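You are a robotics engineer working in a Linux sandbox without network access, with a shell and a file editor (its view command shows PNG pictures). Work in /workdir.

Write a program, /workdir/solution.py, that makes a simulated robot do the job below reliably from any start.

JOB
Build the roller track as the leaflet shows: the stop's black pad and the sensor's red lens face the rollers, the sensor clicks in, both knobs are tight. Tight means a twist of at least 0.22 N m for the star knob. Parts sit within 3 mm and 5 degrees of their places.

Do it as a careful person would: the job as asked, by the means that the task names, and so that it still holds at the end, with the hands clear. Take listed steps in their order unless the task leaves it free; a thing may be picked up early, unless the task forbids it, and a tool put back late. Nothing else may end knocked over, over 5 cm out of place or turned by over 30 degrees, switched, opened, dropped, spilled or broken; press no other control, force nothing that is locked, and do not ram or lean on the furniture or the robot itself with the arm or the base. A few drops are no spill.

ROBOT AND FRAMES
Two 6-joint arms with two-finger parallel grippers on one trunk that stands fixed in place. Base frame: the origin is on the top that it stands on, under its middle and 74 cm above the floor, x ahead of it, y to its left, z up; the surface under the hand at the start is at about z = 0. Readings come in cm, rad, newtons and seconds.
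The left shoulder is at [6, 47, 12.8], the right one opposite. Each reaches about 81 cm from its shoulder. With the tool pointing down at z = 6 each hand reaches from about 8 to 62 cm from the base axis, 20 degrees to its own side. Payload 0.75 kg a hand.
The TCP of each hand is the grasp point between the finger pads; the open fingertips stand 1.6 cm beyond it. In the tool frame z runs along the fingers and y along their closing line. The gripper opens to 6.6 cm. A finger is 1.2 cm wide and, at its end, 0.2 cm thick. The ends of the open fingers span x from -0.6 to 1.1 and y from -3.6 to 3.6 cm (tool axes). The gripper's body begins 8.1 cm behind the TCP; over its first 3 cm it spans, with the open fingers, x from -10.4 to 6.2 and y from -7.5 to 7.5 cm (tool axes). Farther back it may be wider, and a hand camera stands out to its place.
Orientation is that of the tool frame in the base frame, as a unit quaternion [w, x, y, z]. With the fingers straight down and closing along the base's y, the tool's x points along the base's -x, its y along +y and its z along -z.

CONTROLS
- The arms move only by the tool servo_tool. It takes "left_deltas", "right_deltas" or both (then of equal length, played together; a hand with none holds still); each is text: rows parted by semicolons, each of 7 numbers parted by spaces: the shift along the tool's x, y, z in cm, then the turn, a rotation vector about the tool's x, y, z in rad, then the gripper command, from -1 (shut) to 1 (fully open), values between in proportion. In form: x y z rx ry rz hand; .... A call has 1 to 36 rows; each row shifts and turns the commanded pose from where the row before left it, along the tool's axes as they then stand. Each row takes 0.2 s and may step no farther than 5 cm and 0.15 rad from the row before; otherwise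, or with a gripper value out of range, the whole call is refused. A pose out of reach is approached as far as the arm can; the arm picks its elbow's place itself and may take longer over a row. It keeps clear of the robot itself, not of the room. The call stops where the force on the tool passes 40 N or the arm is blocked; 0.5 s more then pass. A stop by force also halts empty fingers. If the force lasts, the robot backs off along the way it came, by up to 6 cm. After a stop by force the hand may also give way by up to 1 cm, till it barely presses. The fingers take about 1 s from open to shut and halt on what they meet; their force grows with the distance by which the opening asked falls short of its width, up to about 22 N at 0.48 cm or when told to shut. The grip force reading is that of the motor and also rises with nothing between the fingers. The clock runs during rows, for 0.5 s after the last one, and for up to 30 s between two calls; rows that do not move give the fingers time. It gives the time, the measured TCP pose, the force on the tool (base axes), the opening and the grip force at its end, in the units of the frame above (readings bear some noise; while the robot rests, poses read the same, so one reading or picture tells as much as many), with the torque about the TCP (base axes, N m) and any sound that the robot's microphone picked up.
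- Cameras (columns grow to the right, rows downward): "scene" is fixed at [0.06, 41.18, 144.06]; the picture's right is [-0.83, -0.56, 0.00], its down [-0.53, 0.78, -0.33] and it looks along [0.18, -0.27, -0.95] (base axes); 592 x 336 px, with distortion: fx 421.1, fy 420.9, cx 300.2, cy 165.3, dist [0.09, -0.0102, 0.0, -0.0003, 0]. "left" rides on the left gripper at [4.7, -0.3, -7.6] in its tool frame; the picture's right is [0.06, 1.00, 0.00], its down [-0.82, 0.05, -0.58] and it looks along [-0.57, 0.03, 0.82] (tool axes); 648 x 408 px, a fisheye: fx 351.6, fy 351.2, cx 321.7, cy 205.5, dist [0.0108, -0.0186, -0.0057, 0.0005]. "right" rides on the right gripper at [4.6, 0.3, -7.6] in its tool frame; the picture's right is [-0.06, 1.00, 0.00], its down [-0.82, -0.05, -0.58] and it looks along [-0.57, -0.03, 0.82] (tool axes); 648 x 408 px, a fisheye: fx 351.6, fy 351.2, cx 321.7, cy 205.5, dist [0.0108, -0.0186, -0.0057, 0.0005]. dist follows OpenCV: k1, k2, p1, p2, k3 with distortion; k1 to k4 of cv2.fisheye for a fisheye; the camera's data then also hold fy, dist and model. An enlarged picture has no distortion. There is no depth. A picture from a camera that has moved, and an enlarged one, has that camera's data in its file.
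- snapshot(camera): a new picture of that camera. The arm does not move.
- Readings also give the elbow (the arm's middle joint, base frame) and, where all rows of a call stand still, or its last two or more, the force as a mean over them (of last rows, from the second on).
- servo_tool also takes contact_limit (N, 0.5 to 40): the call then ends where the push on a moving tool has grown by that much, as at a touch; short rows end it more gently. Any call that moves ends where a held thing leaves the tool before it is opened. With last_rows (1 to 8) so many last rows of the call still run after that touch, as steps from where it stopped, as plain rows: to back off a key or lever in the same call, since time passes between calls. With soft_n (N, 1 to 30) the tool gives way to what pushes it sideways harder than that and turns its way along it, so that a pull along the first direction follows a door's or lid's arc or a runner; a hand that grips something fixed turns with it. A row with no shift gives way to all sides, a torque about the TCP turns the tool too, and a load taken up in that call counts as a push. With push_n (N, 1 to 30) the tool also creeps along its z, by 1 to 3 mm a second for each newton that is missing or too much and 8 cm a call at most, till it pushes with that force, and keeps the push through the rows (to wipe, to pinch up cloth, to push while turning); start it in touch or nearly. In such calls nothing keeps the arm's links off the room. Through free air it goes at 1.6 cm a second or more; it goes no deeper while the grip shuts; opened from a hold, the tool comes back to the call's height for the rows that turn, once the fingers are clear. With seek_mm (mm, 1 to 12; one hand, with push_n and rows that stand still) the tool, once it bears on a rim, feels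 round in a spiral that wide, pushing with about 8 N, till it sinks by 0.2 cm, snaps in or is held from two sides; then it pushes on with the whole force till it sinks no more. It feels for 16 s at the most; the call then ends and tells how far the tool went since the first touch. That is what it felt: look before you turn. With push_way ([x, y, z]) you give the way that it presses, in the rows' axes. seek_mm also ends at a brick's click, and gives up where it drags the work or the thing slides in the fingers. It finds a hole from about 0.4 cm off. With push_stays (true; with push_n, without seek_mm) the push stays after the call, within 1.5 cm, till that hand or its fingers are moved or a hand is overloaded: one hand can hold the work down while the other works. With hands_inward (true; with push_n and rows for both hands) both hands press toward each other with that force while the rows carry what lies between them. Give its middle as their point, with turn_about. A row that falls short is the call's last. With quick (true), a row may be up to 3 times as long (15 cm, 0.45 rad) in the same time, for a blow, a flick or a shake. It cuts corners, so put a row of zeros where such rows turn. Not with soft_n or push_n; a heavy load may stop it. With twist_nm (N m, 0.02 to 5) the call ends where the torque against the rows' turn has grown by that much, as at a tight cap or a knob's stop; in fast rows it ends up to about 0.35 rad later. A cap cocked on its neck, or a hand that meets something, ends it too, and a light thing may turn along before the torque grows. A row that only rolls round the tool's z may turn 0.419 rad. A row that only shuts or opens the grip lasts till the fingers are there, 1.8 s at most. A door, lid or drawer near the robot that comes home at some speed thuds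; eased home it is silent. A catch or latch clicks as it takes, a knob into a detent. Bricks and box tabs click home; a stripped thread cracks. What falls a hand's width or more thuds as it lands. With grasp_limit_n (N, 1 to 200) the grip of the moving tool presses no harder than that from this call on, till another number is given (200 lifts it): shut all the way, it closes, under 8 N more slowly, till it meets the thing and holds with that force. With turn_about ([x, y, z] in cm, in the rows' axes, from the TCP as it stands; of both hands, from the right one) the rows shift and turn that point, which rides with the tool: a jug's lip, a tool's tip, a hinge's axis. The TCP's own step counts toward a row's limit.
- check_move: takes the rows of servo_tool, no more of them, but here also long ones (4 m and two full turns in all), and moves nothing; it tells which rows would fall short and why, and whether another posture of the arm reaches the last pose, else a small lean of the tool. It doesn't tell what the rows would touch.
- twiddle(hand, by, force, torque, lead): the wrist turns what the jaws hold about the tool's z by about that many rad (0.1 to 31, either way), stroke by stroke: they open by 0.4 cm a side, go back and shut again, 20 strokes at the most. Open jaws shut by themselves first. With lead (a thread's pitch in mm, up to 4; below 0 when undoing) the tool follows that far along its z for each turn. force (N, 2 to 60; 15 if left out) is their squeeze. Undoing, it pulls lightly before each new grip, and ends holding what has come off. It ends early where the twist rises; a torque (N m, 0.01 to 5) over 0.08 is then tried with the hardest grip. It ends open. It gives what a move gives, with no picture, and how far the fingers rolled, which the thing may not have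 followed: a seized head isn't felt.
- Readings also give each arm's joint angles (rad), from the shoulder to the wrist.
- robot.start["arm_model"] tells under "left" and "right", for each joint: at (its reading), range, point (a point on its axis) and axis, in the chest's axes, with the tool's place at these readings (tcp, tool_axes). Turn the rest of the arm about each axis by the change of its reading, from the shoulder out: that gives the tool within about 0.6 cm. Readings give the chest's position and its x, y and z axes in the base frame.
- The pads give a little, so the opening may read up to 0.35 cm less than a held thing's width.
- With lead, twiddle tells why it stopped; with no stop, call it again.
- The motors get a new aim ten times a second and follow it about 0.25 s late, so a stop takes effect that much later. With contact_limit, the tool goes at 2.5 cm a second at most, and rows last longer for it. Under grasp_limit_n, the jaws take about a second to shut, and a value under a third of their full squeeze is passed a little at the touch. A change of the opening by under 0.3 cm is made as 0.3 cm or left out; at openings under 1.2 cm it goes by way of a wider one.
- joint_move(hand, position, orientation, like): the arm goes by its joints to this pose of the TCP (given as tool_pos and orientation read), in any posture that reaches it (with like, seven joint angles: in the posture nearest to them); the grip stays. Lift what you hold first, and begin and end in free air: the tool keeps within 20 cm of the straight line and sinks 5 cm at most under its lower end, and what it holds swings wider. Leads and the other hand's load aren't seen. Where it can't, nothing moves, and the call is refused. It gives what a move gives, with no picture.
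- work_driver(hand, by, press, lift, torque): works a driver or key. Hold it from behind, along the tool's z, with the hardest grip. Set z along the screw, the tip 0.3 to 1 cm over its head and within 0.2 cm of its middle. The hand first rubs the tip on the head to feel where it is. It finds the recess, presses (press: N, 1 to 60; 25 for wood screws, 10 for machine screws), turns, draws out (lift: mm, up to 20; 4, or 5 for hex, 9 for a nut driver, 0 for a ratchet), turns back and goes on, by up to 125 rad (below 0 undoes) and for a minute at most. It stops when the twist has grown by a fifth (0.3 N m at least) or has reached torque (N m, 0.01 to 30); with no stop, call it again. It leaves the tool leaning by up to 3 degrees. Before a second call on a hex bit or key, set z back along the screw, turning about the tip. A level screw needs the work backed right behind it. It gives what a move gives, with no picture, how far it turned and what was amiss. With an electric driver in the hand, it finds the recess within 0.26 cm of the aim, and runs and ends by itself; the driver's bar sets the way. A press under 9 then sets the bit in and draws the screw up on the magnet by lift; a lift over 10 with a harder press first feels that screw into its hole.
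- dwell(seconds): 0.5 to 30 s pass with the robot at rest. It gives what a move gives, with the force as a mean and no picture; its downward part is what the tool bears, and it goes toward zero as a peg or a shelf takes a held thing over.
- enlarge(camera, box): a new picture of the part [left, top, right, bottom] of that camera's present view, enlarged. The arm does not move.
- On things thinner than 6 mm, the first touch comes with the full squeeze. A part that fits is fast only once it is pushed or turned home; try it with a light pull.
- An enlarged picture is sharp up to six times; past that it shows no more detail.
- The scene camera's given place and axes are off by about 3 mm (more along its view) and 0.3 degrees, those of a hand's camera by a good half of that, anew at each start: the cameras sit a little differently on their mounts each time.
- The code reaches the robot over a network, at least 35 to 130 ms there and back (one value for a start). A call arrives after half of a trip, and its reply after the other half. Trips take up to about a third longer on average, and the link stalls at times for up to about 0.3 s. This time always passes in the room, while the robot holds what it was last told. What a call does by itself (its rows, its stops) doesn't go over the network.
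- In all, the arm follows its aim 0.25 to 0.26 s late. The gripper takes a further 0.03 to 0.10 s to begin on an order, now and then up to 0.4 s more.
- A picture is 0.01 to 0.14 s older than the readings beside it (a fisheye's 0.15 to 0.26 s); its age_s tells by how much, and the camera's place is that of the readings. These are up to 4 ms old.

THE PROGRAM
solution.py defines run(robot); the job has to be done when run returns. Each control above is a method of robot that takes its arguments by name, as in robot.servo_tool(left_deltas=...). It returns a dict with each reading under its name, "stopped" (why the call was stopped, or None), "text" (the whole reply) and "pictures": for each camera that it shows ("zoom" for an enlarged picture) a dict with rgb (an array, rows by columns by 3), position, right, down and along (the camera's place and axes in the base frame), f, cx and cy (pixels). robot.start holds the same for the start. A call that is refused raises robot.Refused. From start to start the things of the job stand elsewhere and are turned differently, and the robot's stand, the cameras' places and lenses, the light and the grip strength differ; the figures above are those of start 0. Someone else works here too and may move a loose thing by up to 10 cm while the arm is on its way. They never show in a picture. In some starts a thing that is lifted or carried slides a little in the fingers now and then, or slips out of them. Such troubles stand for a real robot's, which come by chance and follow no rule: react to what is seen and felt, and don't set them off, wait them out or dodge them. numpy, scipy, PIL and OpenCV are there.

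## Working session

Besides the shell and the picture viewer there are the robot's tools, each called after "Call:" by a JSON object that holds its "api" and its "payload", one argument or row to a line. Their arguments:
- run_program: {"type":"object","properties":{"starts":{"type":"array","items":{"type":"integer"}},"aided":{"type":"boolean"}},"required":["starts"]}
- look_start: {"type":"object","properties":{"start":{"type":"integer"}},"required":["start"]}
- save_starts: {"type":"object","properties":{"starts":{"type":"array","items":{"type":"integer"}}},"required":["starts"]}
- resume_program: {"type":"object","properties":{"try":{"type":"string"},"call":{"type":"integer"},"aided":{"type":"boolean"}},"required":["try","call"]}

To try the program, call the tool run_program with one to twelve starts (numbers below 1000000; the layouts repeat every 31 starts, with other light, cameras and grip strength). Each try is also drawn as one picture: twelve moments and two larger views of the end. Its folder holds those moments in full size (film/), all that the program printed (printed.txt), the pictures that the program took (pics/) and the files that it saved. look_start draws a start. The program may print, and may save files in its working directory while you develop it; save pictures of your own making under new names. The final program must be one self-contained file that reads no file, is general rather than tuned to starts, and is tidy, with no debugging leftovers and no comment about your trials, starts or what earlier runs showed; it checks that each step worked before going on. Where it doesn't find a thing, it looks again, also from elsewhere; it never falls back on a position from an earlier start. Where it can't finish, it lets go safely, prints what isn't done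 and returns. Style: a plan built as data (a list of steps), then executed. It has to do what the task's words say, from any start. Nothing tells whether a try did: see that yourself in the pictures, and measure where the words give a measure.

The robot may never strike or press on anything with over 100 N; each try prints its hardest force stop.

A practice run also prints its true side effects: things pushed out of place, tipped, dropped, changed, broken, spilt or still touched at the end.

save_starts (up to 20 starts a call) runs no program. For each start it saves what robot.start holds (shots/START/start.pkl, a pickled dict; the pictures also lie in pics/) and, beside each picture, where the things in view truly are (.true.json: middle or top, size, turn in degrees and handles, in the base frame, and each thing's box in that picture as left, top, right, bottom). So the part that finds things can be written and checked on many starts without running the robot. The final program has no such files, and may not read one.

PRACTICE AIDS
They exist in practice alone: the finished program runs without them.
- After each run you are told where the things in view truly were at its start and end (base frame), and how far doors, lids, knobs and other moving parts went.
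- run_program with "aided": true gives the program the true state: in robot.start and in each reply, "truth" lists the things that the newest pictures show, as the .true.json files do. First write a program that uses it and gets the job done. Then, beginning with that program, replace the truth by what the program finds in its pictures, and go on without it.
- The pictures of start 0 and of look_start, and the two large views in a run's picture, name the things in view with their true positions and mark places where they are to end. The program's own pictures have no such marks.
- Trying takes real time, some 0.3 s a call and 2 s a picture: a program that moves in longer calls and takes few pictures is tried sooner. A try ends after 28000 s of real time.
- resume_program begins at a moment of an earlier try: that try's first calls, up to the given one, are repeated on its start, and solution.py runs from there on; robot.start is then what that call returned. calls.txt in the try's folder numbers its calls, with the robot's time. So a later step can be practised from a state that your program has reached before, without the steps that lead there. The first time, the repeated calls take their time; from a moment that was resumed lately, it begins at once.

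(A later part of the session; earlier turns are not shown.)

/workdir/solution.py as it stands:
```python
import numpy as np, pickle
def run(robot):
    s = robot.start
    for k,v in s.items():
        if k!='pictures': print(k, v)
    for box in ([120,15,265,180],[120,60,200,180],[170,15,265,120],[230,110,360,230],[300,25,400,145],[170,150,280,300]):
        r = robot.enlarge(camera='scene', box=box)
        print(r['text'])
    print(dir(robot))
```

View /workdir/pics/m0.png

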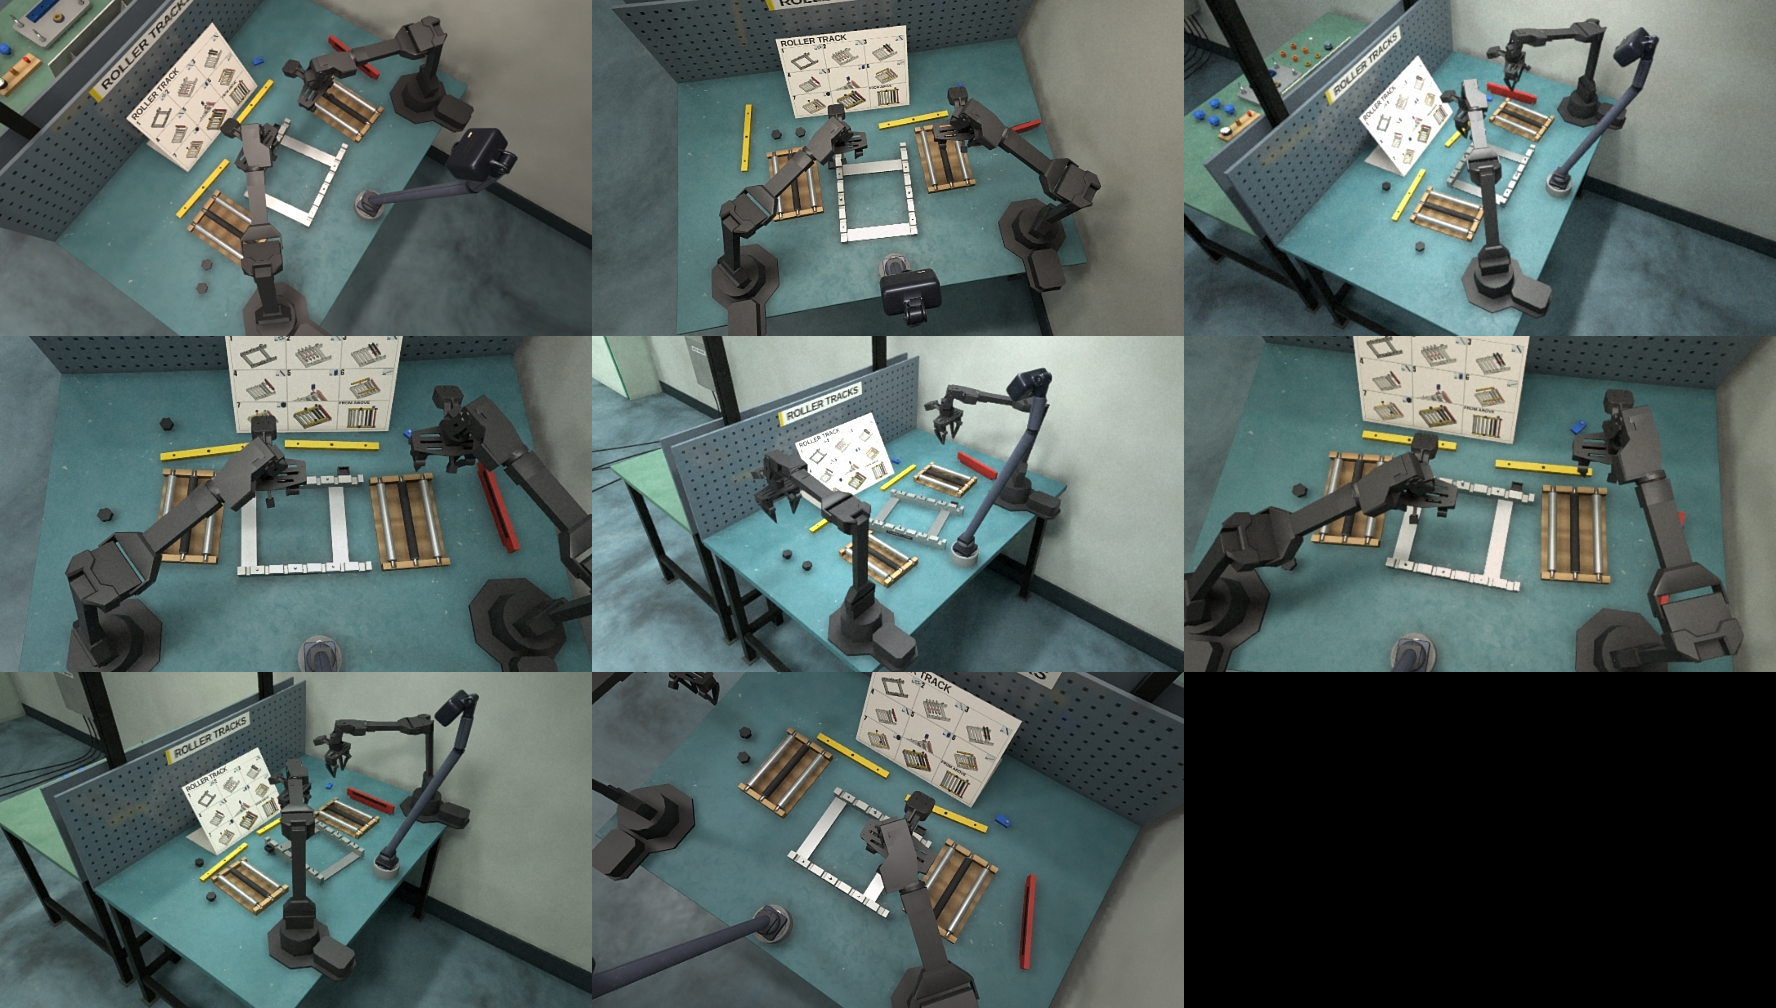

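View /workdir/pics/m1.png

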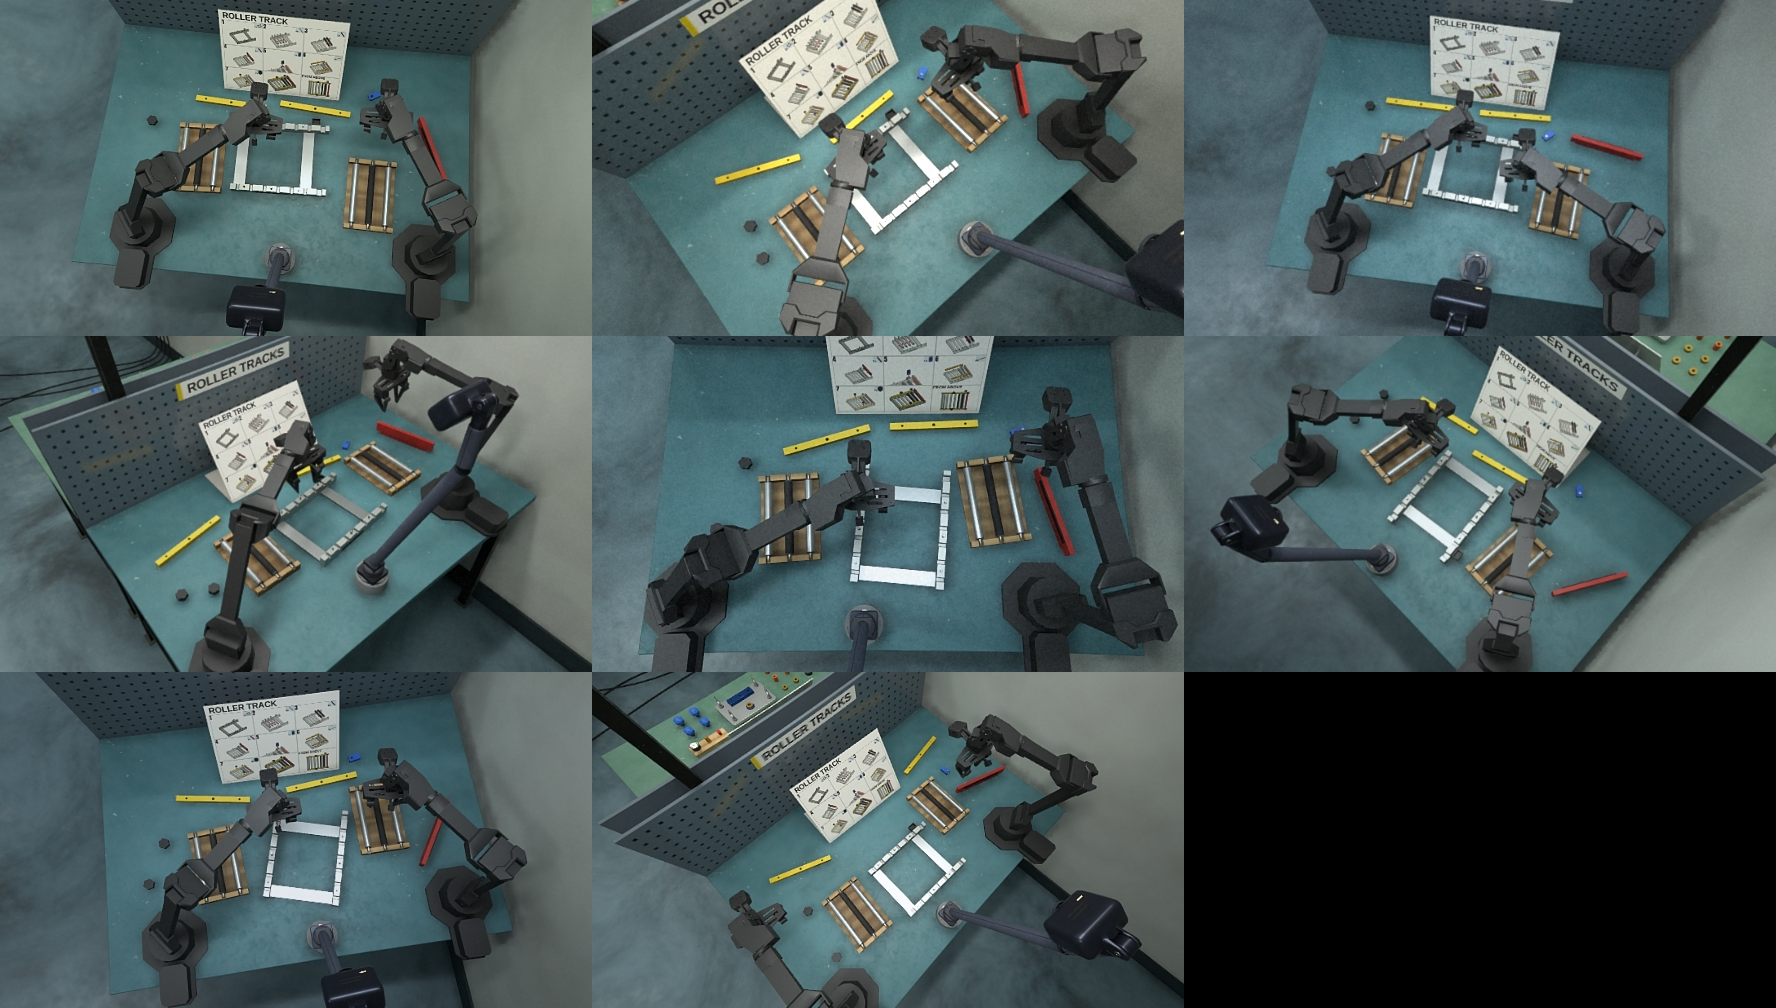

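```bash
cd /workdir; mkdir -p dev; cat > dev/base0.py <<'EOF'
import numpy as np, pickle, os, sys
from scipy.spatial.transform import Rotation as Rot
def q2R(q): return Rot.from_quat([q[1],q[2],q[3],q[0]]).as_matrix()
def R2q(R):
    q=Rot.from_matrix(R).as_quat(); return [q[3],q[0],q[1],q[2]]
DOWN=np.diag([-1.,1,-1])
def Rz(a): return Rot.from_rotvec([0,0,np.radians(a)]).as_matrix()
def Ry(a): return Rot.from_rotvec([0,np.radians(a),0]).as_matrix()
def ori(yaw,pitch=0): return Rz(yaw)@Ry(-pitch)@DOWN
class Bot:
    def __init__(s,robot):
        s.r=robot; s.last=robot.start; s.log=[]
        s.cmd={h:s.pose(h) for h in('left','right')}; s.g={'left':1.,'right':1.}
    def pose(s,h): return np.array(s.last[h+'_tool_pos']),q2R(s.last[h+'_orientation'])
    def call(s,name,**k):
        r=getattr(s.r,name)(**k)
        if 'left_tool_pos' in r: s.last=r
        s.log.append((name,k,r))
        return r
    def rows(s,h,p,R,g=None,step=3.,rs=.12,n=None):
        p0,R0=s.cmd[h]; w=Rot.from_matrix(R0.T@R).as_rotvec()
        g=s.g[h] if g is None else g
        n=n or int(max(1,np.ceil(np.linalg.norm(p-p0)/step),np.ceil(np.linalg.norm(w)/rs)))
        out=[]
        for i in range(n):
            Ri=R0@Rot.from_rotvec(w*i/n).as_matrix()
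            out.append(list(Ri.T@(p-p0)/n)+list(w/n)+[g])
        s.cmd[h]=(np.array(p,float),R); s.g[h]=g
        return out
    def go(s,h,p,R,g=None,step=3.,n=None,**k):
        p=np.array(p,float)
        rows=s.rows(h,p,R,g,step,n=n)
        for i in range(0,len(rows),36):
            r=s.call('servo_tool',**{h+'_deltas':';'.join(' '.join('%.5f'%v for v in x) for x in rows[i:i+36])},**k)
        pm,Rm=s.pose(h)
        print(h,'go',np.round(p,2),'err',np.round(pm-p,2),np.round(np.degrees(Rot.from_matrix(Rm@R.T).as_rotvec()),2),'F',r[h+'_wrist_force'],'gap',r[h+'_finger_gap'],r['stopped'],'t',r['t'],list(r.get('pictures',{})))
        return r
    def save(s): pickle.dump(s.log,open('log.pkl','wb'))
EOF
cat dev/base0.py > solution.py; cat >> solution.py <<'EOF'
def run(robot):
    print(os.getcwd(), os.path.exists('/workdir/dev/base0.py'))
    b=Bot(robot)
    b.go('left',[30,35,28],ori(0))
    r=b.go('right',[42,0,28],ori(10,30))
    print(r['text'])
    r=b.call('snapshot',camera='right'); print(r.keys(), r['text'])
    b.call('enlarge',camera='right',box=[150,100,500,400])
    b.go('right',[48,0,26],ori(10,25))
    r=b.call('snapshot',camera='right')
    for box in ([200,130,460,330],[220,150,350,250],[320,150,450,250],[220,230,350,330],[320,230,450,330]):
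        b.call('enlarge',camera='right',box=box)
    b.go('right',[28,0,28],ori(0,-30))
    b.call('snapshot',camera='right')
    b.go('right',[28,0,18],ori(0,-30))
    b.call('snapshot',camera='right')
    b.call('snapshot',camera='scene')
    b.save()
EOF
```

```text
(no output)
```

Call:
{"api": "run_program", "payload": {
  "starts": [0],
  "aided": true
}}

```text
start 0: the program ran to its end; ended at 7 s after 16 calls; force stops 0; side effects: none; picture: runs/003_start0/film.png
truly, at the start (base frame, cm): track frame middle [28.9, 3.7, 3.2], turned -82.0 degrees; steel roller middle [34.7, 38.3, 2.2], turned -90.0 degrees; steel roller middle [27.3, -21.6, 2.2], turned -93.0 degrees; steel roller middle [34.8, 27.1, 2.2], turned -90.0 degrees; steel roller middle [26.7, -32.8, 2.2], turned -93.0 degrees; brake roller middle [34.7, 32.7, 2.2], turned -90.0 degrees; brake roller middle [27.0, -27.2, 2.2], turned -93.0 degrees; end stop middle [35.2, -46.7, 2.5], turned -100.0 degrees; guide rail middle [51.5, 26.4, 0.8], turned 87.0 degrees; guide rail middle [56.5, -8.9, 0.8], turned -91.0 degrees; star knob middle [34.2, 46.4, 1.3], turned -68.0 degrees; star knob middle [30.8, 53.0, 1.3], turned -79.0 degrees; photo sensor middle [65.7, -26.2, 1.0], turned -32.0 degrees; roller cradle middle [27.0, -27.3, 1.3], turned -93.0 degrees; roller cradle middle [34.7, 32.6, 1.3], turned -90.0 degrees; leaflet middle [69.5, 3.7, 13.3], turned -90.0 degrees
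truly, at the end (base frame, cm): track frame middle [28.9, 3.7, 3.2], turned -82.0 degrees; steel roller middle [34.7, 38.3, 2.2], turned -90.0 degrees; steel roller middle [27.3, -21.6, 2.2], turned -93.0 degrees; steel roller middle [34.8, 27.1, 2.2], turned -90.0 degrees; steel roller middle [26.7, -32.8, 2.2], turned -93.0 degrees; brake roller middle [34.7, 32.7, 2.2], turned -90.0 degrees; brake roller middle [27.0, -27.2, 2.2], turned -93.0 degrees; end stop middle [35.2, -46.7, 2.5], turned -100.0 degrees; guide rail middle [51.5, 26.4, 0.8], turned 87.0 degrees; guide rail middle [56.5, -8.9, 0.8], turned -91.0 degrees; star knob middle [34.2, 46.4, 1.3], turned -68.0 degrees; star knob middle [30.8, 53.0, 1.3], turned -79.0 degrees; photo sensor middle [65.7, -26.2, 1.0], turned -32.0 degrees; roller cradle middle [34.7, 32.6, 1.3], turned -90.0 degrees; leaflet middle [69.5, 3.7, 13.3], turned -90.0 degrees; roller cradle middle [27.0, -27.3, 1.3], turned -93.0 degrees
/workdir/runs/003_start0 True
left go [30. 35. 28.] err [ 0.16 -0.1  -0.04] [-0.34 -0.34  0.34] F [3.3, -1.7, 2.4] gap 6.59 None t 2.2 []
right go [42.  0. 28.] err [-0.94 -1.63 -0.51] [-0.4   2.81 -1.01] F [-2.3, -4.5, -2.0] gap 6.59 None t 4.2 []
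t: 4.2
left_tool_pos: [30.12, 34.91, 27.93]
left_orientation: [0.002, -0.003, 1.0, -0.003]
left_wrist_force: [2.7, -2.2, 2.7]
left_ft_torque: [0.02, -0.1, 0.06]
left_finger_gap: 6.59
left_finger_force: 0.1
left_joint angles: [0.461, -0.286, 0.0, 1.702, 0.005, 1.721, 0.464]
left_elbow: [3.5, 48.19, 43.29]
right_tool_pos: [41.06, -1.63, 27.49]
right_orientation: [0.234, -0.076, 0.969, 0.019]
right_wrist_force: [-2.3, -4.5, -2.0]
right_ft_torque: [0.08, -0.01, 0.0]
right_finger_gap: 6.59
right_finger_force: 0.1
right_joint angles: [1.035, 0.764, 0.0, 0.284, -0.365, 1.763, 0.749]
right_elbow: [18.79, -25.41, 30.3]
right hand out of reach, approached as far as the arm can: row 7 (row 7: the arm is stretched; short by 1.8 cm and 0.052 rad)
right joints allow a turn about the tool's z of: [2.269, -3.665]
chest position: [-0.01, 0.02, 12.8]
chest axes: [[1.0, 0.0, 0.0], [0.0, 1.0, 0.0], [0.0, 0.0, 1.0]]
dict_keys(['stopped', 'text', 'taken', 'truth', 'pictures']) taken
right go [48.  0. 26.] err [-6.9  -1.52  1.34] [ 0.38 -2.12 -0.79] F [-1.5, -2.2, -0.7] gap 6.59 None t 5.1 []
right go [28.  0. 28.] err [12.85 -1.51 -0.77] [  4.54 -56.2    8.18] F [-2.0, -2.1, -0.5] gap 6.59 None t 6.3 []
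right go [28.  0. 18.] err [13.99 -1.56  8.14] [  4.46 -55.86   8.33] F [-0.7, -1.6, -1.0] gap 6.59 None t 7.1 []
```

```bash
cd /workdir; python3 - <<'EOF'
import pickle
L=pickle.load(open('runs/003_start0/log.pkl','rb'))
for n,k,r in L:
    if n=='servo_tool':
        print(k); print('\n'.join(l for l in r['text'].split('\n') if not l.startswith('left') and not l.startswith('chest')))
        print(r.keys())
EOF
ls runs/003_start0/pics
```

```text
{'left_deltas': '0.42859 2.89230 -0.23836 0.00225 -0.00175 -0.00075 1.00000;0.42600 2.89208 -0.24561 0.00225 -0.00175 -0.00075 1.00000;0.42339 2.89184 -0.25286 0.00225 -0.00175 -0.00075 1.00000;0.42077 2.89158 -0.26011 0.00225 -0.00175 -0.00075 1.00000;0.41814 2.89130 -0.26735 0.00225 -0.00175 -0.00075 1.00000;0.41550 2.89100 -0.27458 0.00225 -0.00175 -0.00075 1.00000;0.41285 2.89069 -0.28181 0.00225 -0.00175 -0.00075 1.00000;0.41018 2.89035 -0.28903 0.00225 -0.00175 -0.00075 1.00000'}
t: 2.2
right_tool_pos: [31.91, -14.83, 22.15]
right_orientation: [-0.009, -0.003, 1.0, -0.008]
right_wrist_force: [-2.1, -1.7, -1.3]
right_ft_torque: [0.06, -0.07, -0.05]
right_finger_gap: 6.59
right_finger_force: 0.0
right_joint angles: [0.892, 0.199, 0.0, 1.335, 0.003, 1.63, 0.883]
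right_elbow: [13.39, -37.8, 41.01]
dict_keys(['stopped', 'text', 't', 'left_tool_pos', 'left_orientation', 'left_wrist_force', 'left_ft_torque', 'left_finger_gap', 'left_finger_force', 'left_joint angles', 'left_elbow', 'right_tool_pos', 'right_orientation', 'right_wrist_force', 'right_ft_torque', 'right_finger_gap', 'right_finger_force', 'right_joint angles', 'right_elbow', "left joints allow a turn about the tool's z of", 'chest position', 'chest axes', 'truth', 'pictures'])
{'right_deltas': '-1.43484 2.09757 -0.89097 -0.00837 -0.07681 -0.02299 1.00000;-1.54617 2.07019 -0.75897 -0.00837 -0.07681 -0.02299 1.00000;-1.64638 2.03925 -0.61909 -0.00837 -0.07681 -0.02299 1.00000;-1.73483 2.00493 -0.47224 -0.00837 -0.07681 -0.02299 1.00000;-1.81093 1.96747 -0.31936 -0.00837 -0.07681 -0.02299 1.00000;-1.87419 1.92710 -0.16145 -0.00837 -0.07681 -0.02299 1.00000;-1.92420 1.88410 0.00046 -0.00837 -0.07681 -0.02299 1.00000'}
t: 4.2
right_tool_pos: [41.06, -1.63, 27.49]
right_orientation: [0.234, -0.076, 0.969, 0.019]
right_wrist_force: [-2.3, -4.5, -2.0]
right_ft_torque: [0.08, -0.01, 0.0]
right_finger_gap: 6.59
right_finger_force: 0.1
right_joint angles: [1.035, 0.764, 0.0, 0.284, -0.365, 1.763, 0.749]
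right_elbow: [18.79, -25.41, 30.3]
right hand out of reach, approached as far as the arm can: row 7 (row 7: the arm is stretched; short by 1.8 cm and 0.052 rad)
right joints allow a turn about the tool's z of: [2.269, -3.665]
dict_keys(['stopped', 'text', 't', 'left_tool_pos', 'left_orientation', 'left_wrist_force', 'left_ft_torque', 'left_finger_gap', 'left_finger_force', 'left_joint angles', 'left_elbow', 'right_tool_pos', 'right_orientation', 'right_wrist_force', 'right_ft_torque', 'right_finger_gap', 'right_finger_force', 'right_joint angles', 'right_elbow', 'right hand out of reach, approached as far as the arm can', "right joints allow a turn about the tool's z of", 'chest position', 'chest axes', 'truth', 'pictures'])
{'right_deltas': '-1.37240 -0.34730 1.56216 -0.00000 0.02909 -0.00000 1.00000;-1.41726 -0.34730 1.52158 -0.00000 0.02909 -0.00000 1.00000;-1.46091 -0.34730 1.47972 -0.00000 0.02909 -0.00000 1.00000'}
t: 5.1
right_tool_pos: [41.1, -1.52, 27.34]
right_orientation: [0.234, -0.078, 0.969, 0.019]
right_wrist_force: [-1.5, -2.2, -0.7]
right_ft_torque: [-0.03, 0.05, -0.09]
right_finger_gap: 6.59
right_finger_force: 0.1
right_joint angles: [1.035, 0.771, 0.0, 0.279, -0.365, 1.763, 0.745]
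right_elbow: [18.79, -25.31, 30.2]
right hand out of reach, approached as far as the arm can: row 1 (row 1: the arm is stretched; short by 1.7 cm and 0.017 rad)
right joints allow a turn about the tool's z of: [2.269, -3.665]
dict_keys(['stopped', 'text', 't', 'left_tool_pos', 'left_orientation', 'left_wrist_force', 'left_ft_torque', 'left_finger_gap', 'left_finger_force', 'left_joint angles', 'left_elbow', 'right_tool_pos', 'right_orientation', 'right_wrist_force', 'right_ft_torque', 'right_finger_gap', 'right_finger_force', 'right_joint angles', 'right_elbow', 'right hand out of reach, approached as far as the arm can', "right joints allow a turn about the tool's z of", 'chest position', 'chest axes', 'truth', 'pictures'])
{'right_deltas': '1.88950 0.38588 -1.12629 -0.00088 0.10638 0.02014 1.00000;2.00577 0.34753 -0.91857 -0.00088 0.10638 0.02014 1.00000;2.09853 0.30688 -0.69976 -0.00088 0.10638 0.02014 1.00000;2.16669 0.26440 -0.47242 -0.00088 0.10638 0.02014 1.00000;2.20947 0.22061 -0.23922 -0.00088 0.10638 0.02014 1.00000;2.22636 0.17602 -0.00287 -0.00088 0.10638 0.02014 1.00000;2.21715 0.13113 0.23385 -0.00088 0.10638 0.02014 1.00000;2.18197 0.08649 0.46816 -0.00088 0.10638 0.02014 1.00000;2.12122 0.04260 0.69733 -0.00088 0.10638 0.02014 1.00000'}
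t: 6.3
right_tool_pos: [40.85, -1.51, 27.23]
right_orientation: [0.227, -0.076, 0.971, 0.019]
right_wrist_force: [-2.0, -2.1, -0.5]
right_ft_torque: [0.03, -0.08, -0.08]
right_finger_gap: 6.59
right_finger_force: 0.1
right_joint angles: [1.035, 0.789, 0.0, 0.243, -0.354, 1.789, 0.744]
right_elbow: [18.99, -25.08, 29.7]
right hand out of reach, approached as far as the arm can: row 1 (row 1: the arm is stretched; short by 1.9 cm and 0.087 rad)
right joints allow a turn about the tool's z of: [2.269, -3.665]
dict_keys(['stopped', 'text', 't', 'left_tool_pos', 'left_orientation', 'left_wrist_force', 'left_ft_torque', 'left_finger_gap', 'left_finger_force', 'left_joint angles', 'left_elbow', 'right_tool_pos', 'right_orientation', 'right_wrist_force', 'right_ft_torque', 'right_finger_gap', 'right_finger_force', 'right_joint angles', 'right_elbow', 'right hand out of reach, approached as far as the arm can', "right joints allow a turn about the tool's z of", 'chest position', 'chest axes', 'truth', 'pictures'])
{'right_deltas': '-1.25000 0.00000 2.16506 0.00000 0.00000 0.00000 1.00000;-1.25000 0.00000 2.16506 0.00000 0.00000 0.00000 1.00000;-1.25000 0.00000 2.16506 0.00000 0.00000 0.00000 1.00000;-1.25000 0.00000 2.16506 0.00000 0.00000 0.00000 1.00000'}
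t: 7.1
right_tool_pos: [41.99, -1.56, 26.14]
right_orientation: [0.224, -0.077, 0.971, 0.018]
right_wrist_force: [-0.7, -1.6, -1.0]
right_ft_torque: [-0.02, 0.06, -0.11]
right_finger_gap: 6.59
right_finger_force: 0.1
right_joint angles: [1.016, 0.817, 0.0, 0.227, -0.346, 1.778, 0.73]
right_elbow: [19.71, -24.99, 29.01]
right hand out of reach, approached as far as the arm can: row 1 (row 1: the arm is stretched; short by 0.9 cm and 0.0 rad)
right joints allow a turn about the tool's z of: [2.269, -3.665]
dict_keys(['stopped', 'text', 't', 'left_tool_pos', 'left_orientation', 'left_wrist_force', 'left_ft_torque', 'left_finger_gap', 'left_finger_force', 'left_joint angles', 'left_elbow', 'right_tool_pos', 'right_orientation', 'right_wrist_force', 'right_ft_torque', 'right_finger_gap', 'right_finger_force', 'right_joint angles', 'right_elbow', 'right hand out of reach, approached as far as the arm can', "right joints allow a turn about the tool's z of", 'chest position', 'chest axes', 'truth', 'pictures'])
000_left.json
000_left.png
000_right.json
000_right.png
000_scene.json
000_scene.png
003_right.json
003_right.png
004_zoom.json
004_zoom.png
007_right.json
007_right.png
008_zoom.json
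008_zoom.png
009_zoom.json
009_zoom.png
010_zoom.json
010_zoom.png
011_zoom.json
011_zoom.png
012_zoom.json
012_zoom.png
014_right.json
014_right.png
016_right.json
016_right.png
017_scene.json
017_scene.png
```

```bash
cd /workdir; python3 - <<'EOF'
from PIL import Image
d='runs/003_start0/pics/'
n=['007_right','008_zoom','009_zoom','010_zoom','011_zoom','012_zoom']
M=Image.new('RGB',(648*2,408*3))
for j,x in enumerate(n):
    im=Image.open(d+x+'.png'); print(im.size); M.paste(im.rotate(180),((j%2)*648,(j//2)*408))
M.save('pics/a.png')
EOF
```

```text
(648, 408)
(648, 648)
(648, 648)
(648, 648)
(648, 648)
(648, 648)
```

View /workdir/pics/a.png

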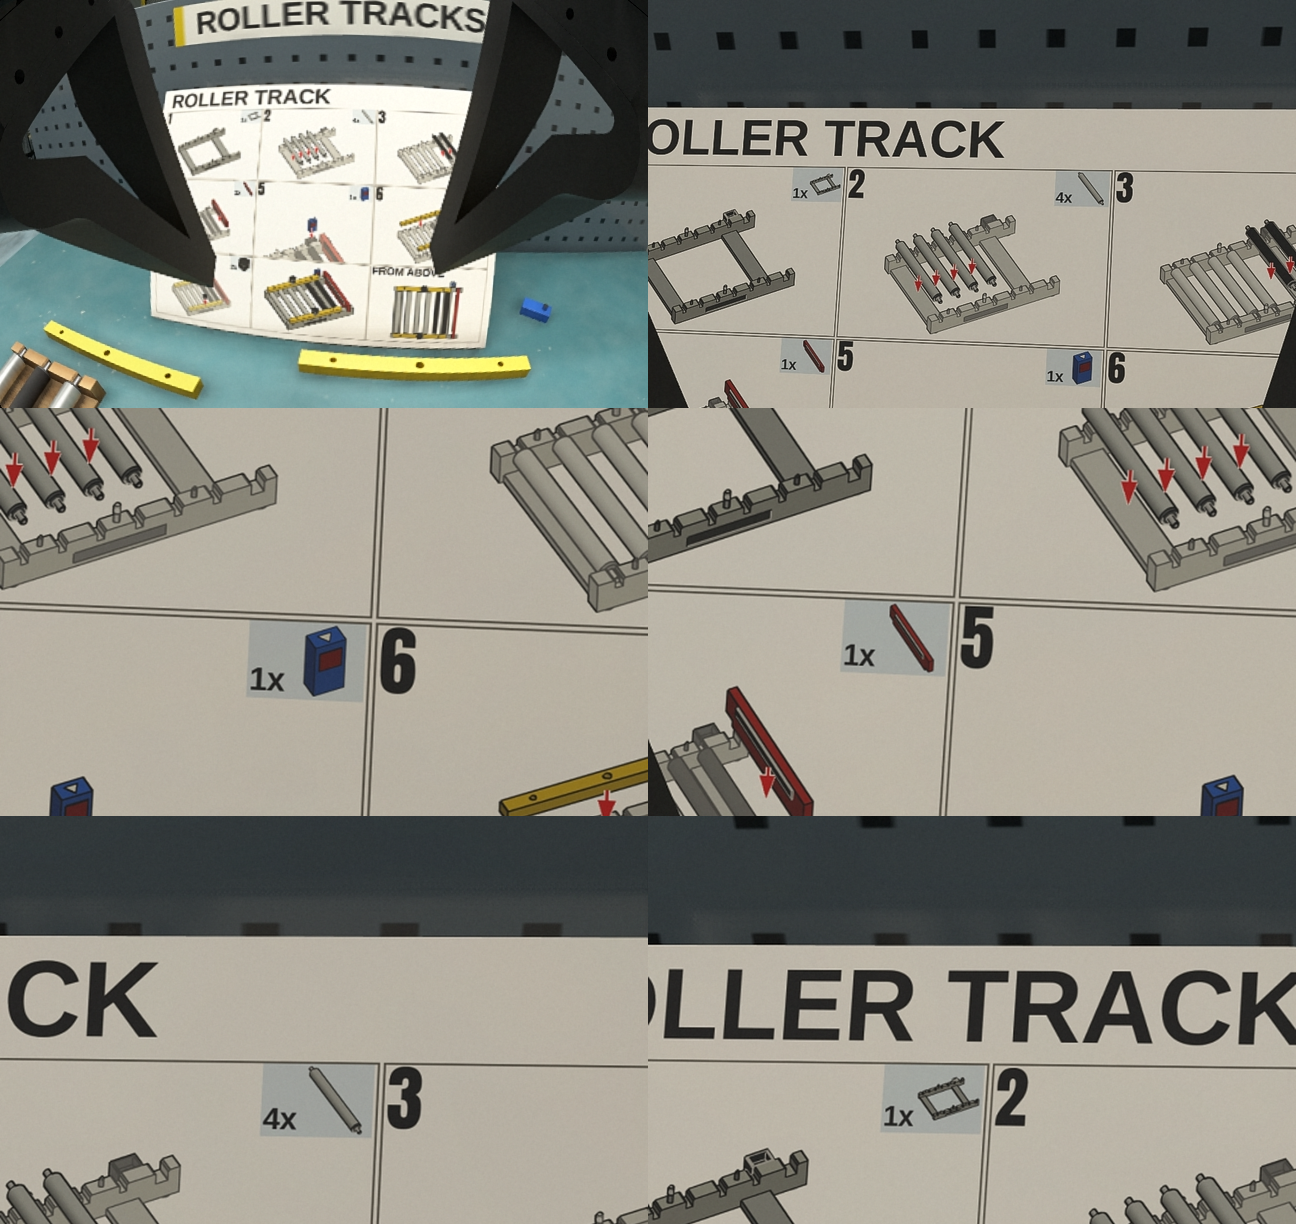

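```bash
cd /workdir; python3 - <<'EOF'
from PIL import Image
d='runs/003_start0/pics/'
M=Image.new('RGB',(648*2,648))
M.paste(Image.open(d+'008_zoom.png').rotate(180),(0,0))
M.paste(Image.open(d+'009_zoom.png').rotate(180),(648,0))
M.save('pics/a.png')
EOF
cat runs/003_start0/pics/007_right.json; echo; cat runs/003_start0/pics/008_zoom.json; echo;  cat runs/003_start0/pics/009_zoom.json
```

```text
{"position": [33.56, -2.46, 32.04], "right": [-0.1065, 0.994, 0.0275], "down": [0.4662, 0.0255, 0.8843], "along": [0.8782, 0.107, -0.4662], "f": 351.6, "cx": 321.7, "cy": 205.5, "fy": 351.2, "dist": [0.0108, -0.0186, -0.0057, 0.0005], "model": "fisheye", "age_s": 0.246}
{"position": [33.56, -2.46, 32.04], "right": [-0.1065, 0.994, 0.0275], "down": [0.4662, 0.0255, 0.8843], "along": [0.8782, 0.107, -0.4661], "f": 799.5, "cx": 301.0, "cy": 259.5, "age_s": 0.239}
{"position": [33.56, -2.46, 32.04], "right": [-0.1065, 0.994, 0.0275], "down": [0.4662, 0.0255, 0.8843], "along": [0.8782, 0.107, -0.4661], "f": 1700.3, "cx": 509.6, "cy": 351.9, "age_s": 0.243}
```

View /workdir/pics/a.png

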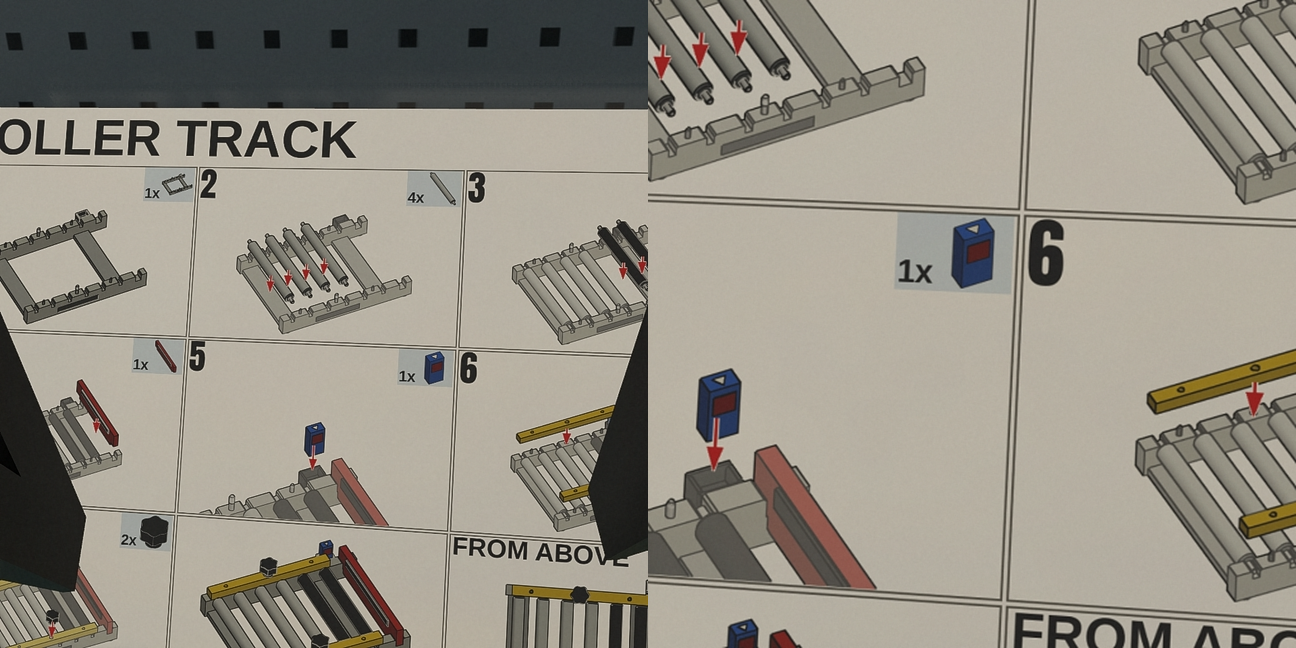

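```bash
cd /workdir; cat >> dev/base0.py <<'EOF'
def rz(a): return Rot.from_rotvec([0,0,a]).as_matrix()
def ry(a): return Rot.from_rotvec([0,a,0]).as_matrix()
SIDE={'left':1,'right':-1}
def fk(h,q):
    s=-SIDE[h]; p=np.array([6,47*SIDE[h],12.8]); R=rz(s*q[0])@ry(q[1]); p=p+R@[6,0,30]; R=R@ry(q[3]); p=p+R@[0,0,30]
    R=R@rz(s*q[4])@ry(q[5])@rz(s*q[6]); return p+R@[0,0,20],R
def ik(h,p,R):
    s=-SIDE[h]; w=np.array(p)-20*R[:,2]-[6,47*SIDE[h],12.8]; az=np.arctan2(w[1],w[0]); r=np.hypot(w[0],w[1]); D=np.linalg.norm(w)
    a=np.hypot(6,30); o=np.arctan2(6,30); c=(D*D-a*a-900)/(60*a)
    if c>1: return None,D
    e=np.arccos(c); q2=np.arctan2(r,w[2])-np.arctan2(30*np.sin(e),a+30*c)-o; q4=e+o
    M=(rz(az)@ry(q2+q4)).T@R
    return np.array([s*az,q2,0,q4,s*np.arctan2(M[1,2],M[0,2]),np.arccos(M[2,2]),s*np.arctan2(M[2,1],-M[2,0])]),D
def lookpose(cam,target,yaw):
    """tool pose with the camera at cam looking at target; yaw = heading of -x_tool"""
    cam=np.array(cam,float); a=np.array(target,float)-cam; a/=np.linalg.norm(a)
    d=np.array([np.cos(np.radians(yaw)),np.sin(np.radians(yaw)),0.]); d=d-a*(a@d); d/=np.linalg.norm(d); r=np.cross(d,a)
    C=np.array([r,d,a]).T; Ct=np.array([[0,1,0],[-.82,0,-.572],[-.572,0,.82]]).T
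    R=C@Ct.T; u,_,v=np.linalg.svd(R); R=u@v
    return cam-R@[4.65,0,-7.6],R
EOF
python3 - <<'EOF'
import sys; sys.path.insert(0,'/workdir/dev')
from base0 import *
import pickle
L=pickle.load(open('/workdir/runs/003_start0/log.pkl','rb'))
for n,k,r in L:
    if n=='servo_tool':
        for h in SIDE:
            p,R=fk(h,r[h+'_joint angles']); print(np.round(p-r[h+'_tool_pos'],2), np.round(np.degrees(Rot.from_matrix(R@q2R(r[h+'_orientation']).T).as_rotvec()),2), np.round(ik(h,p,R)[0]-r[h+'_joint angles'],3), ik(h,p,R)[1])
for i in range(16):
    s=pickle.load(open(f'/workdir/shots/{i}/start.pkl','rb'))
    o=[]
    for h in SIDE:
        c=s['pictures'][h]; R=q2R(s[h+'_orientation']); p=np.array(s[h+'_tool_pos'])
        o+=[np.round(R.T@(c['position']-p),2),np.round(R.T@c['along'],3),np.round(R.T@c['right'],3),c['f'],c['rgb'].shape]
    print(i,s['chest position'],s['arm_model']['left']['point'][1],s['arm_model']['right']['point'][1],s['left_tool_pos'],s['right_tool_pos']);print('    ',*o)
print(s['pictures']['left'].keys(), s.keys())
EOF
```

```text
[ 0.06 -0.04 -0.  ] [-0.13  0.03 -0.1 ] [-0. -0.  0.  0. -0.  0. -0.] 44.284074361229955
[ 0.    0.05 -0.02] [ 0.03 -0.09  0.18] [ 0.  0.  0. -0. -0.  0.  0.] 51.054378191277586
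[ 0.04 -0.02 -0.03] [-0.03  0.12 -0.22] [-0.  0.  0.  0. -0. -0. -0.] 44.242696944929364
[0.03 0.   0.  ] [ 0.04  0.02 -0.07] [ 0.  0.  0. -0. -0.  0. -0.] 60.537321943875945
[ 0.04 -0.02 -0.05] [-0.    0.17 -0.22] [-0. -0.  0.  0.  0. -0. -0.] 44.22199164879058
[ 0.05 -0.01 -0.09] [-0.11  0.06 -0.08] [ 0. -0.  0.  0.  0. -0.  0.] 60.54368974495206
[ 0.05  0.   -0.03] [-0.    0.17 -0.04] [ 0. -0.  0.  0.  0.  0.  0.] 44.22199164879058
[ 0.04  0.02 -0.1 ] [-0.02  0.1   0.06] [ 0. -0.  0.  0.  0. -0.  0.] 60.5783665884094
[0.03 0.02 0.03] [-0.05 -0.05 -0.04] [ 0. -0.  0.  0. -0.  0.  0.] 44.221991648790585
[ 0.    0.03 -0.08] [-0.14  0.02  0.02] [ 0. -0.  0.  0.  0. -0.  0.] 60.58747958215749
0 [-0.01, 0.02, 12.8] [6.0, 47.0, 0.0] [6.0, -47.0, 0.0] [33.26, 11.88, 25.63] [31.96, -14.84, 22.14]
     [ 4.56 -0.27 -7.56] [-0.574  0.035  0.818] [0.061 0.998 0.   ] 351.6 (408, 648, 3) [ 4.68  0.27 -7.66] [-0.575 -0.033  0.818] [-0.059  0.998 -0.001] 351.6 (408, 648, 3)
1 [0.01, 0.01, 12.8] [6.0, 47.0, 0.0] [6.0, -47.0, 0.0] [33.63, 10.46, 22.03] [27.62, -22.12, 32.71]
     [ 4.83 -0.38 -7.45] [-0.574  0.033  0.818] [0.06  0.998 0.002] 351.6 (408, 648, 3) [ 4.59  0.3  -7.73] [-0.573 -0.037  0.818] [-0.061  0.998  0.003] 351.6 (408, 648, 3)
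2 [0.01, -0.01, 12.79] [6.0, 47.0, 0.0] [6.0, -47.0, 0.0] [34.36, 7.96, 25.02] [29.41, -19.71, 28.55]
     [ 4.61 -0.37 -7.56] [-0.573  0.033  0.819] [0.06  0.998 0.002] 351.6 (408, 648, 3) [ 4.65  0.32 -7.68] [-0.573 -0.035  0.819] [-0.06   0.998  0.001] 351.6 (408, 648, 3)
3 [-0.0, -0.01, 12.8] [6.0, 47.0, 0.0] [6.0, -47.0, 0.0] [33.85, 9.92, 23.9] [37.81, -26.05, 24.11]
     [ 4.55 -0.23 -7.56] [-0.573  0.034  0.819] [0.06  0.998 0.   ] 351.6 (408, 648, 3) [ 4.68  0.28 -7.69] [-0.574 -0.033  0.818] [-0.061  0.998 -0.002] 351.6 (408, 648, 3)
4 [-0.01, -0.01, 12.81] [6.0, 47.0, 0.0] [6.0, -47.0, 0.0] [39.64, 46.86, 27.19] [30.38, -28.69, 27.89]
     [ 4.51 -0.27 -7.52] [-0.574  0.037  0.818] [ 0.06   0.998 -0.002] 351.6 (408, 648, 3) [ 4.66  0.28 -7.7 ] [-0.574 -0.034  0.818] [-0.06   0.998 -0.001] 351.6 (408, 648, 3)
5 [0.01, 0.01, 12.8] [6.0, 47.0, 0.0] [6.0, -47.0, 0.0] [28.7, 0.49, 21.82] [39.18, -35.16, 27.74]
     [ 4.59 -0.38 -7.57] [-0.573  0.034  0.818] [0.059 0.998 0.   ] 351.6 (408, 648, 3) [ 4.63  0.31 -7.7 ] [-0.575 -0.034  0.818] [-0.06   0.998 -0.   ] 351.6 (408, 648, 3)
6 [0.0, 0.0, 12.8] [6.0, 47.0, 0.0] [6.0, -47.0, 0.0] [32.22, 14.64, 22.12] [36.58, -19.97, 22.17]
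     [ 4.56 -0.18 -7.52] [-0.573  0.034  0.819] [0.061 0.998 0.002] 351.6 (408, 648, 3) [ 4.66  0.28 -7.66] [-0.574 -0.035  0.818] [-0.059  0.998  0.001] 351.6 (408, 648, 3)
7 [-0.01, 0.03, 12.81] [6.0, 47.0, 0.0] [6.0, -47.0, 0.0] [39.48, 47.1, 20.24] [27.47, -22.31, 30.68]
     [ 4.65 -0.15 -7.54] [-0.573  0.036  0.818] [ 0.061  0.998 -0.001] 351.6 (408, 648, 3) [ 4.69  0.26 -7.67] [-0.574 -0.034  0.818] [-0.059  0.998  0.001] 351.6 (408, 648, 3)
8 [-0.01, -0.01, 12.79] [6.0, 47.0, 0.0] [6.0, -47.0, 0.0] [33.94, 9.75, 25.72] [40.74, -27.48, 22.06]
     [ 4.73 -0.35 -7.57] [-0.574  0.035  0.818] [ 0.061  0.998 -0.001] 351.6 (408, 648, 3) [ 4.62  0.28 -7.7 ] [-0.575 -0.034  0.817] [-0.06   0.998 -0.   ] 351.6 (408, 648, 3)
9 [-0.01, -0.01, 12.8] [6.0, 47.0, 0.0] [6.0, -47.0, 0.0] [32.25, 14.43, 22.1] [31.68, -15.47, 27.92]
     [ 4.72 -0.32 -7.56] [-0.573  0.036  0.819] [ 0.06   0.998 -0.001] 351.6 (408, 648, 3) [ 4.63  0.29 -7.64] [-0.573 -0.035  0.819] [-0.061  0.998  0.   ] 351.6 (408, 648, 3)
10 [-0.03, 0.01, 12.81] [6.0, 47.0, 0.0] [6.0, -47.0, 0.0] [34.16, 9.0, 25.08] [26.16, -11.94, 22.05]
     [ 4.58 -0.35 -7.56] [-0.573  0.035  0.819] [0.063 0.998 0.001] 351.6 (408, 648, 3) [ 4.66  0.32 -7.66] [-0.572 -0.034  0.819] [-0.059  0.998  0.   ] 351.6 (408, 648, 3)
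11 [0.01, -0.01, 12.79] [6.0, 47.0, 0.0] [6.0, -47.0, 0.0] [28.73, 2.18, 21.83] [33.55, -39.24, 29.67]
     [ 4.73 -0.38 -7.54] [-0.575  0.037  0.817] [ 0.06   0.998 -0.002] 351.6 (408, 648, 3) [ 4.62  0.28 -7.69] [-0.575 -0.032  0.817] [-0.057  0.998 -0.001] 351.6 (408, 648, 3)
12 [0.02, -0.0, 12.79] [6.0, 47.0, 0.0] [6.0, -47.0, 0.0] [28.75, 0.43, 21.92] [37.78, -38.76, 26.06]
     [ 4.76 -0.25 -7.55] [-0.572  0.034  0.819] [0.06  0.998 0.   ] 351.6 (408, 648, 3) [ 4.63  0.27 -7.68] [-0.573 -0.036  0.819] [-0.061  0.998  0.002] 351.6 (408, 648, 3)
13 [0.0, 0.02, 12.81] [6.0, 47.0, 0.0] [6.0, -47.0, 0.0] [33.91, 9.78, 22.01] [39.08, -28.12, 22.16]
     [ 4.76 -0.3  -7.52] [-0.575  0.035  0.818] [0.063 0.998 0.002] 351.6 (408, 648, 3) [ 4.62  0.25 -7.71] [-0.574 -0.036  0.818] [-0.06   0.998  0.001] 351.6 (408, 648, 3)
14 [0.0, 0.0, 12.8] [6.0, 47.0, 0.0] [6.0, -47.0, 0.0] [34.05, 9.38, 24.4] [35.14, -22.63, 24.84]
     [ 4.77 -0.28 -7.49] [-0.574  0.035  0.818] [0.062 0.998 0.001] 351.6 (408, 648, 3) [ 4.57  0.28 -7.68] [-0.573 -0.035  0.819] [-0.059  0.998  0.001] 351.6 (408, 648, 3)
15 [-0.0, -0.01, 12.8] [6.0, 47.0, 0.0] [6.0, -47.0, 0.0] [39.48, 47.0, 20.2] [29.25, -35.42, 34.03]
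     [ 4.67 -0.17 -7.56] [-0.574  0.034  0.818] [ 0.059  0.998 -0.001] 351.6 (408, 648, 3) [ 4.65  0.25 -7.65] [-0.574 -0.036  0.818] [-0.061  0.998  0.   ] 351.6 (408, 648, 3)
dict_keys(['position', 'right', 'down', 'along', 'f', 'cx', 'cy', 'fy', 'dist', 'model', 'age_s', 'rgb']) dict_keys(['stopped', 'text', 't', 'left_tool_pos', 'left_orientation', 'left_wrist_force', 'left_ft_torque', 'left_finger_gap', 'left_finger_force', 'left_joint angles', 'left_elbow', 'right_tool_pos', 'right_orientation', 'right_wrist_force', 'right_ft_torque', 'right_finger_gap', 'right_finger_force', 'right_joint angles', 'right_elbow', 'chest position', 'chest axes', 'pictures', 'arm_model'])
```

```bash
cd /workdir; cat > solution.py <<'EOF'
import sys; sys.path.insert(0,'/workdir/dev')
from base0 import *
def look(b,h,cam,tgt,yaw,boxes=()):
    p,R=lookpose(cam,tgt,yaw); q,D=ik(h,p,R); print('look',cam,np.round(p,1),None if q is None else np.round(q,2),round(D,1))
    if q is None or D>60: return
    b.cmd[h]=b.pose(h)
    b.go(h,p,R); b.call('dwell',seconds=.5); b.call('snapshot',camera=h)
    for x in boxes: b.call('enlarge',camera=h,box=x)
def run(robot):
    b=Bot(robot)
    b.go('left',[25,45,30],ori(0))
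    for i in range(3): b.go('left',[25,45,30],ori(0))
    for i in range(6): b.go('left',[25,45,30-.2*i],ori(0))
    look(b,'right',[33,-8,30],[68,4,8],0,[[230,50,400,170],[330,50,500,170],[130,50,300,170],[150,130,330,270],[330,130,510,270]])
    b.go('right',[25,-40,30],ori(0))
    b.call('snapshot',camera='scene')
    for x in ([230,110,360,235],[270,115,330,165],[245,155,305,205],[295,135,355,185],[280,180,340,230]): b.call('enlarge',camera='scene',box=x)
    look(b,'right',[24,-8,27],[32,-2,0],0,[[120,0,520,210]])
    look(b,'right',[33,-12,17],[43,-4,3],0,[[200,0,440,210]])
    look(b,'right',[32,-18,14],[41,-8,3],50,[[200,0,440,210]])
    look(b,'right',[14,-16,15],[22,-6,0],50,[[200,0,440,210]])
    b.go('right',[25,-30,25],ori(0))
    look(b,'right',[33,-30,16],[43,-27,0],0,[[200,0,440,210]])
    look(b,'right',[38,-36,18],[44,-50,0],-60,[[200,0,440,210]])
    look(b,'right',[52,-32,14],[68,-24,0],30,[[250,80,400,230]])
    b.go('right',[35,-35,25],ori(0))
    look(b,'left',[27,46,12],[38,46,0],0,[[220,0,420,200]])
    b.go('left',[35,35,25],ori(0))
    look(b,'left',[44,30,14],[56,28,0],0,[[200,0,440,210]])
    b.go('left',[35,30,20],ori(0))
    look(b,'left',[33,20,15],[42,10,0],-40,[[200,0,440,210]])
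    b.save()
EOF
```

```text
(no output)
```

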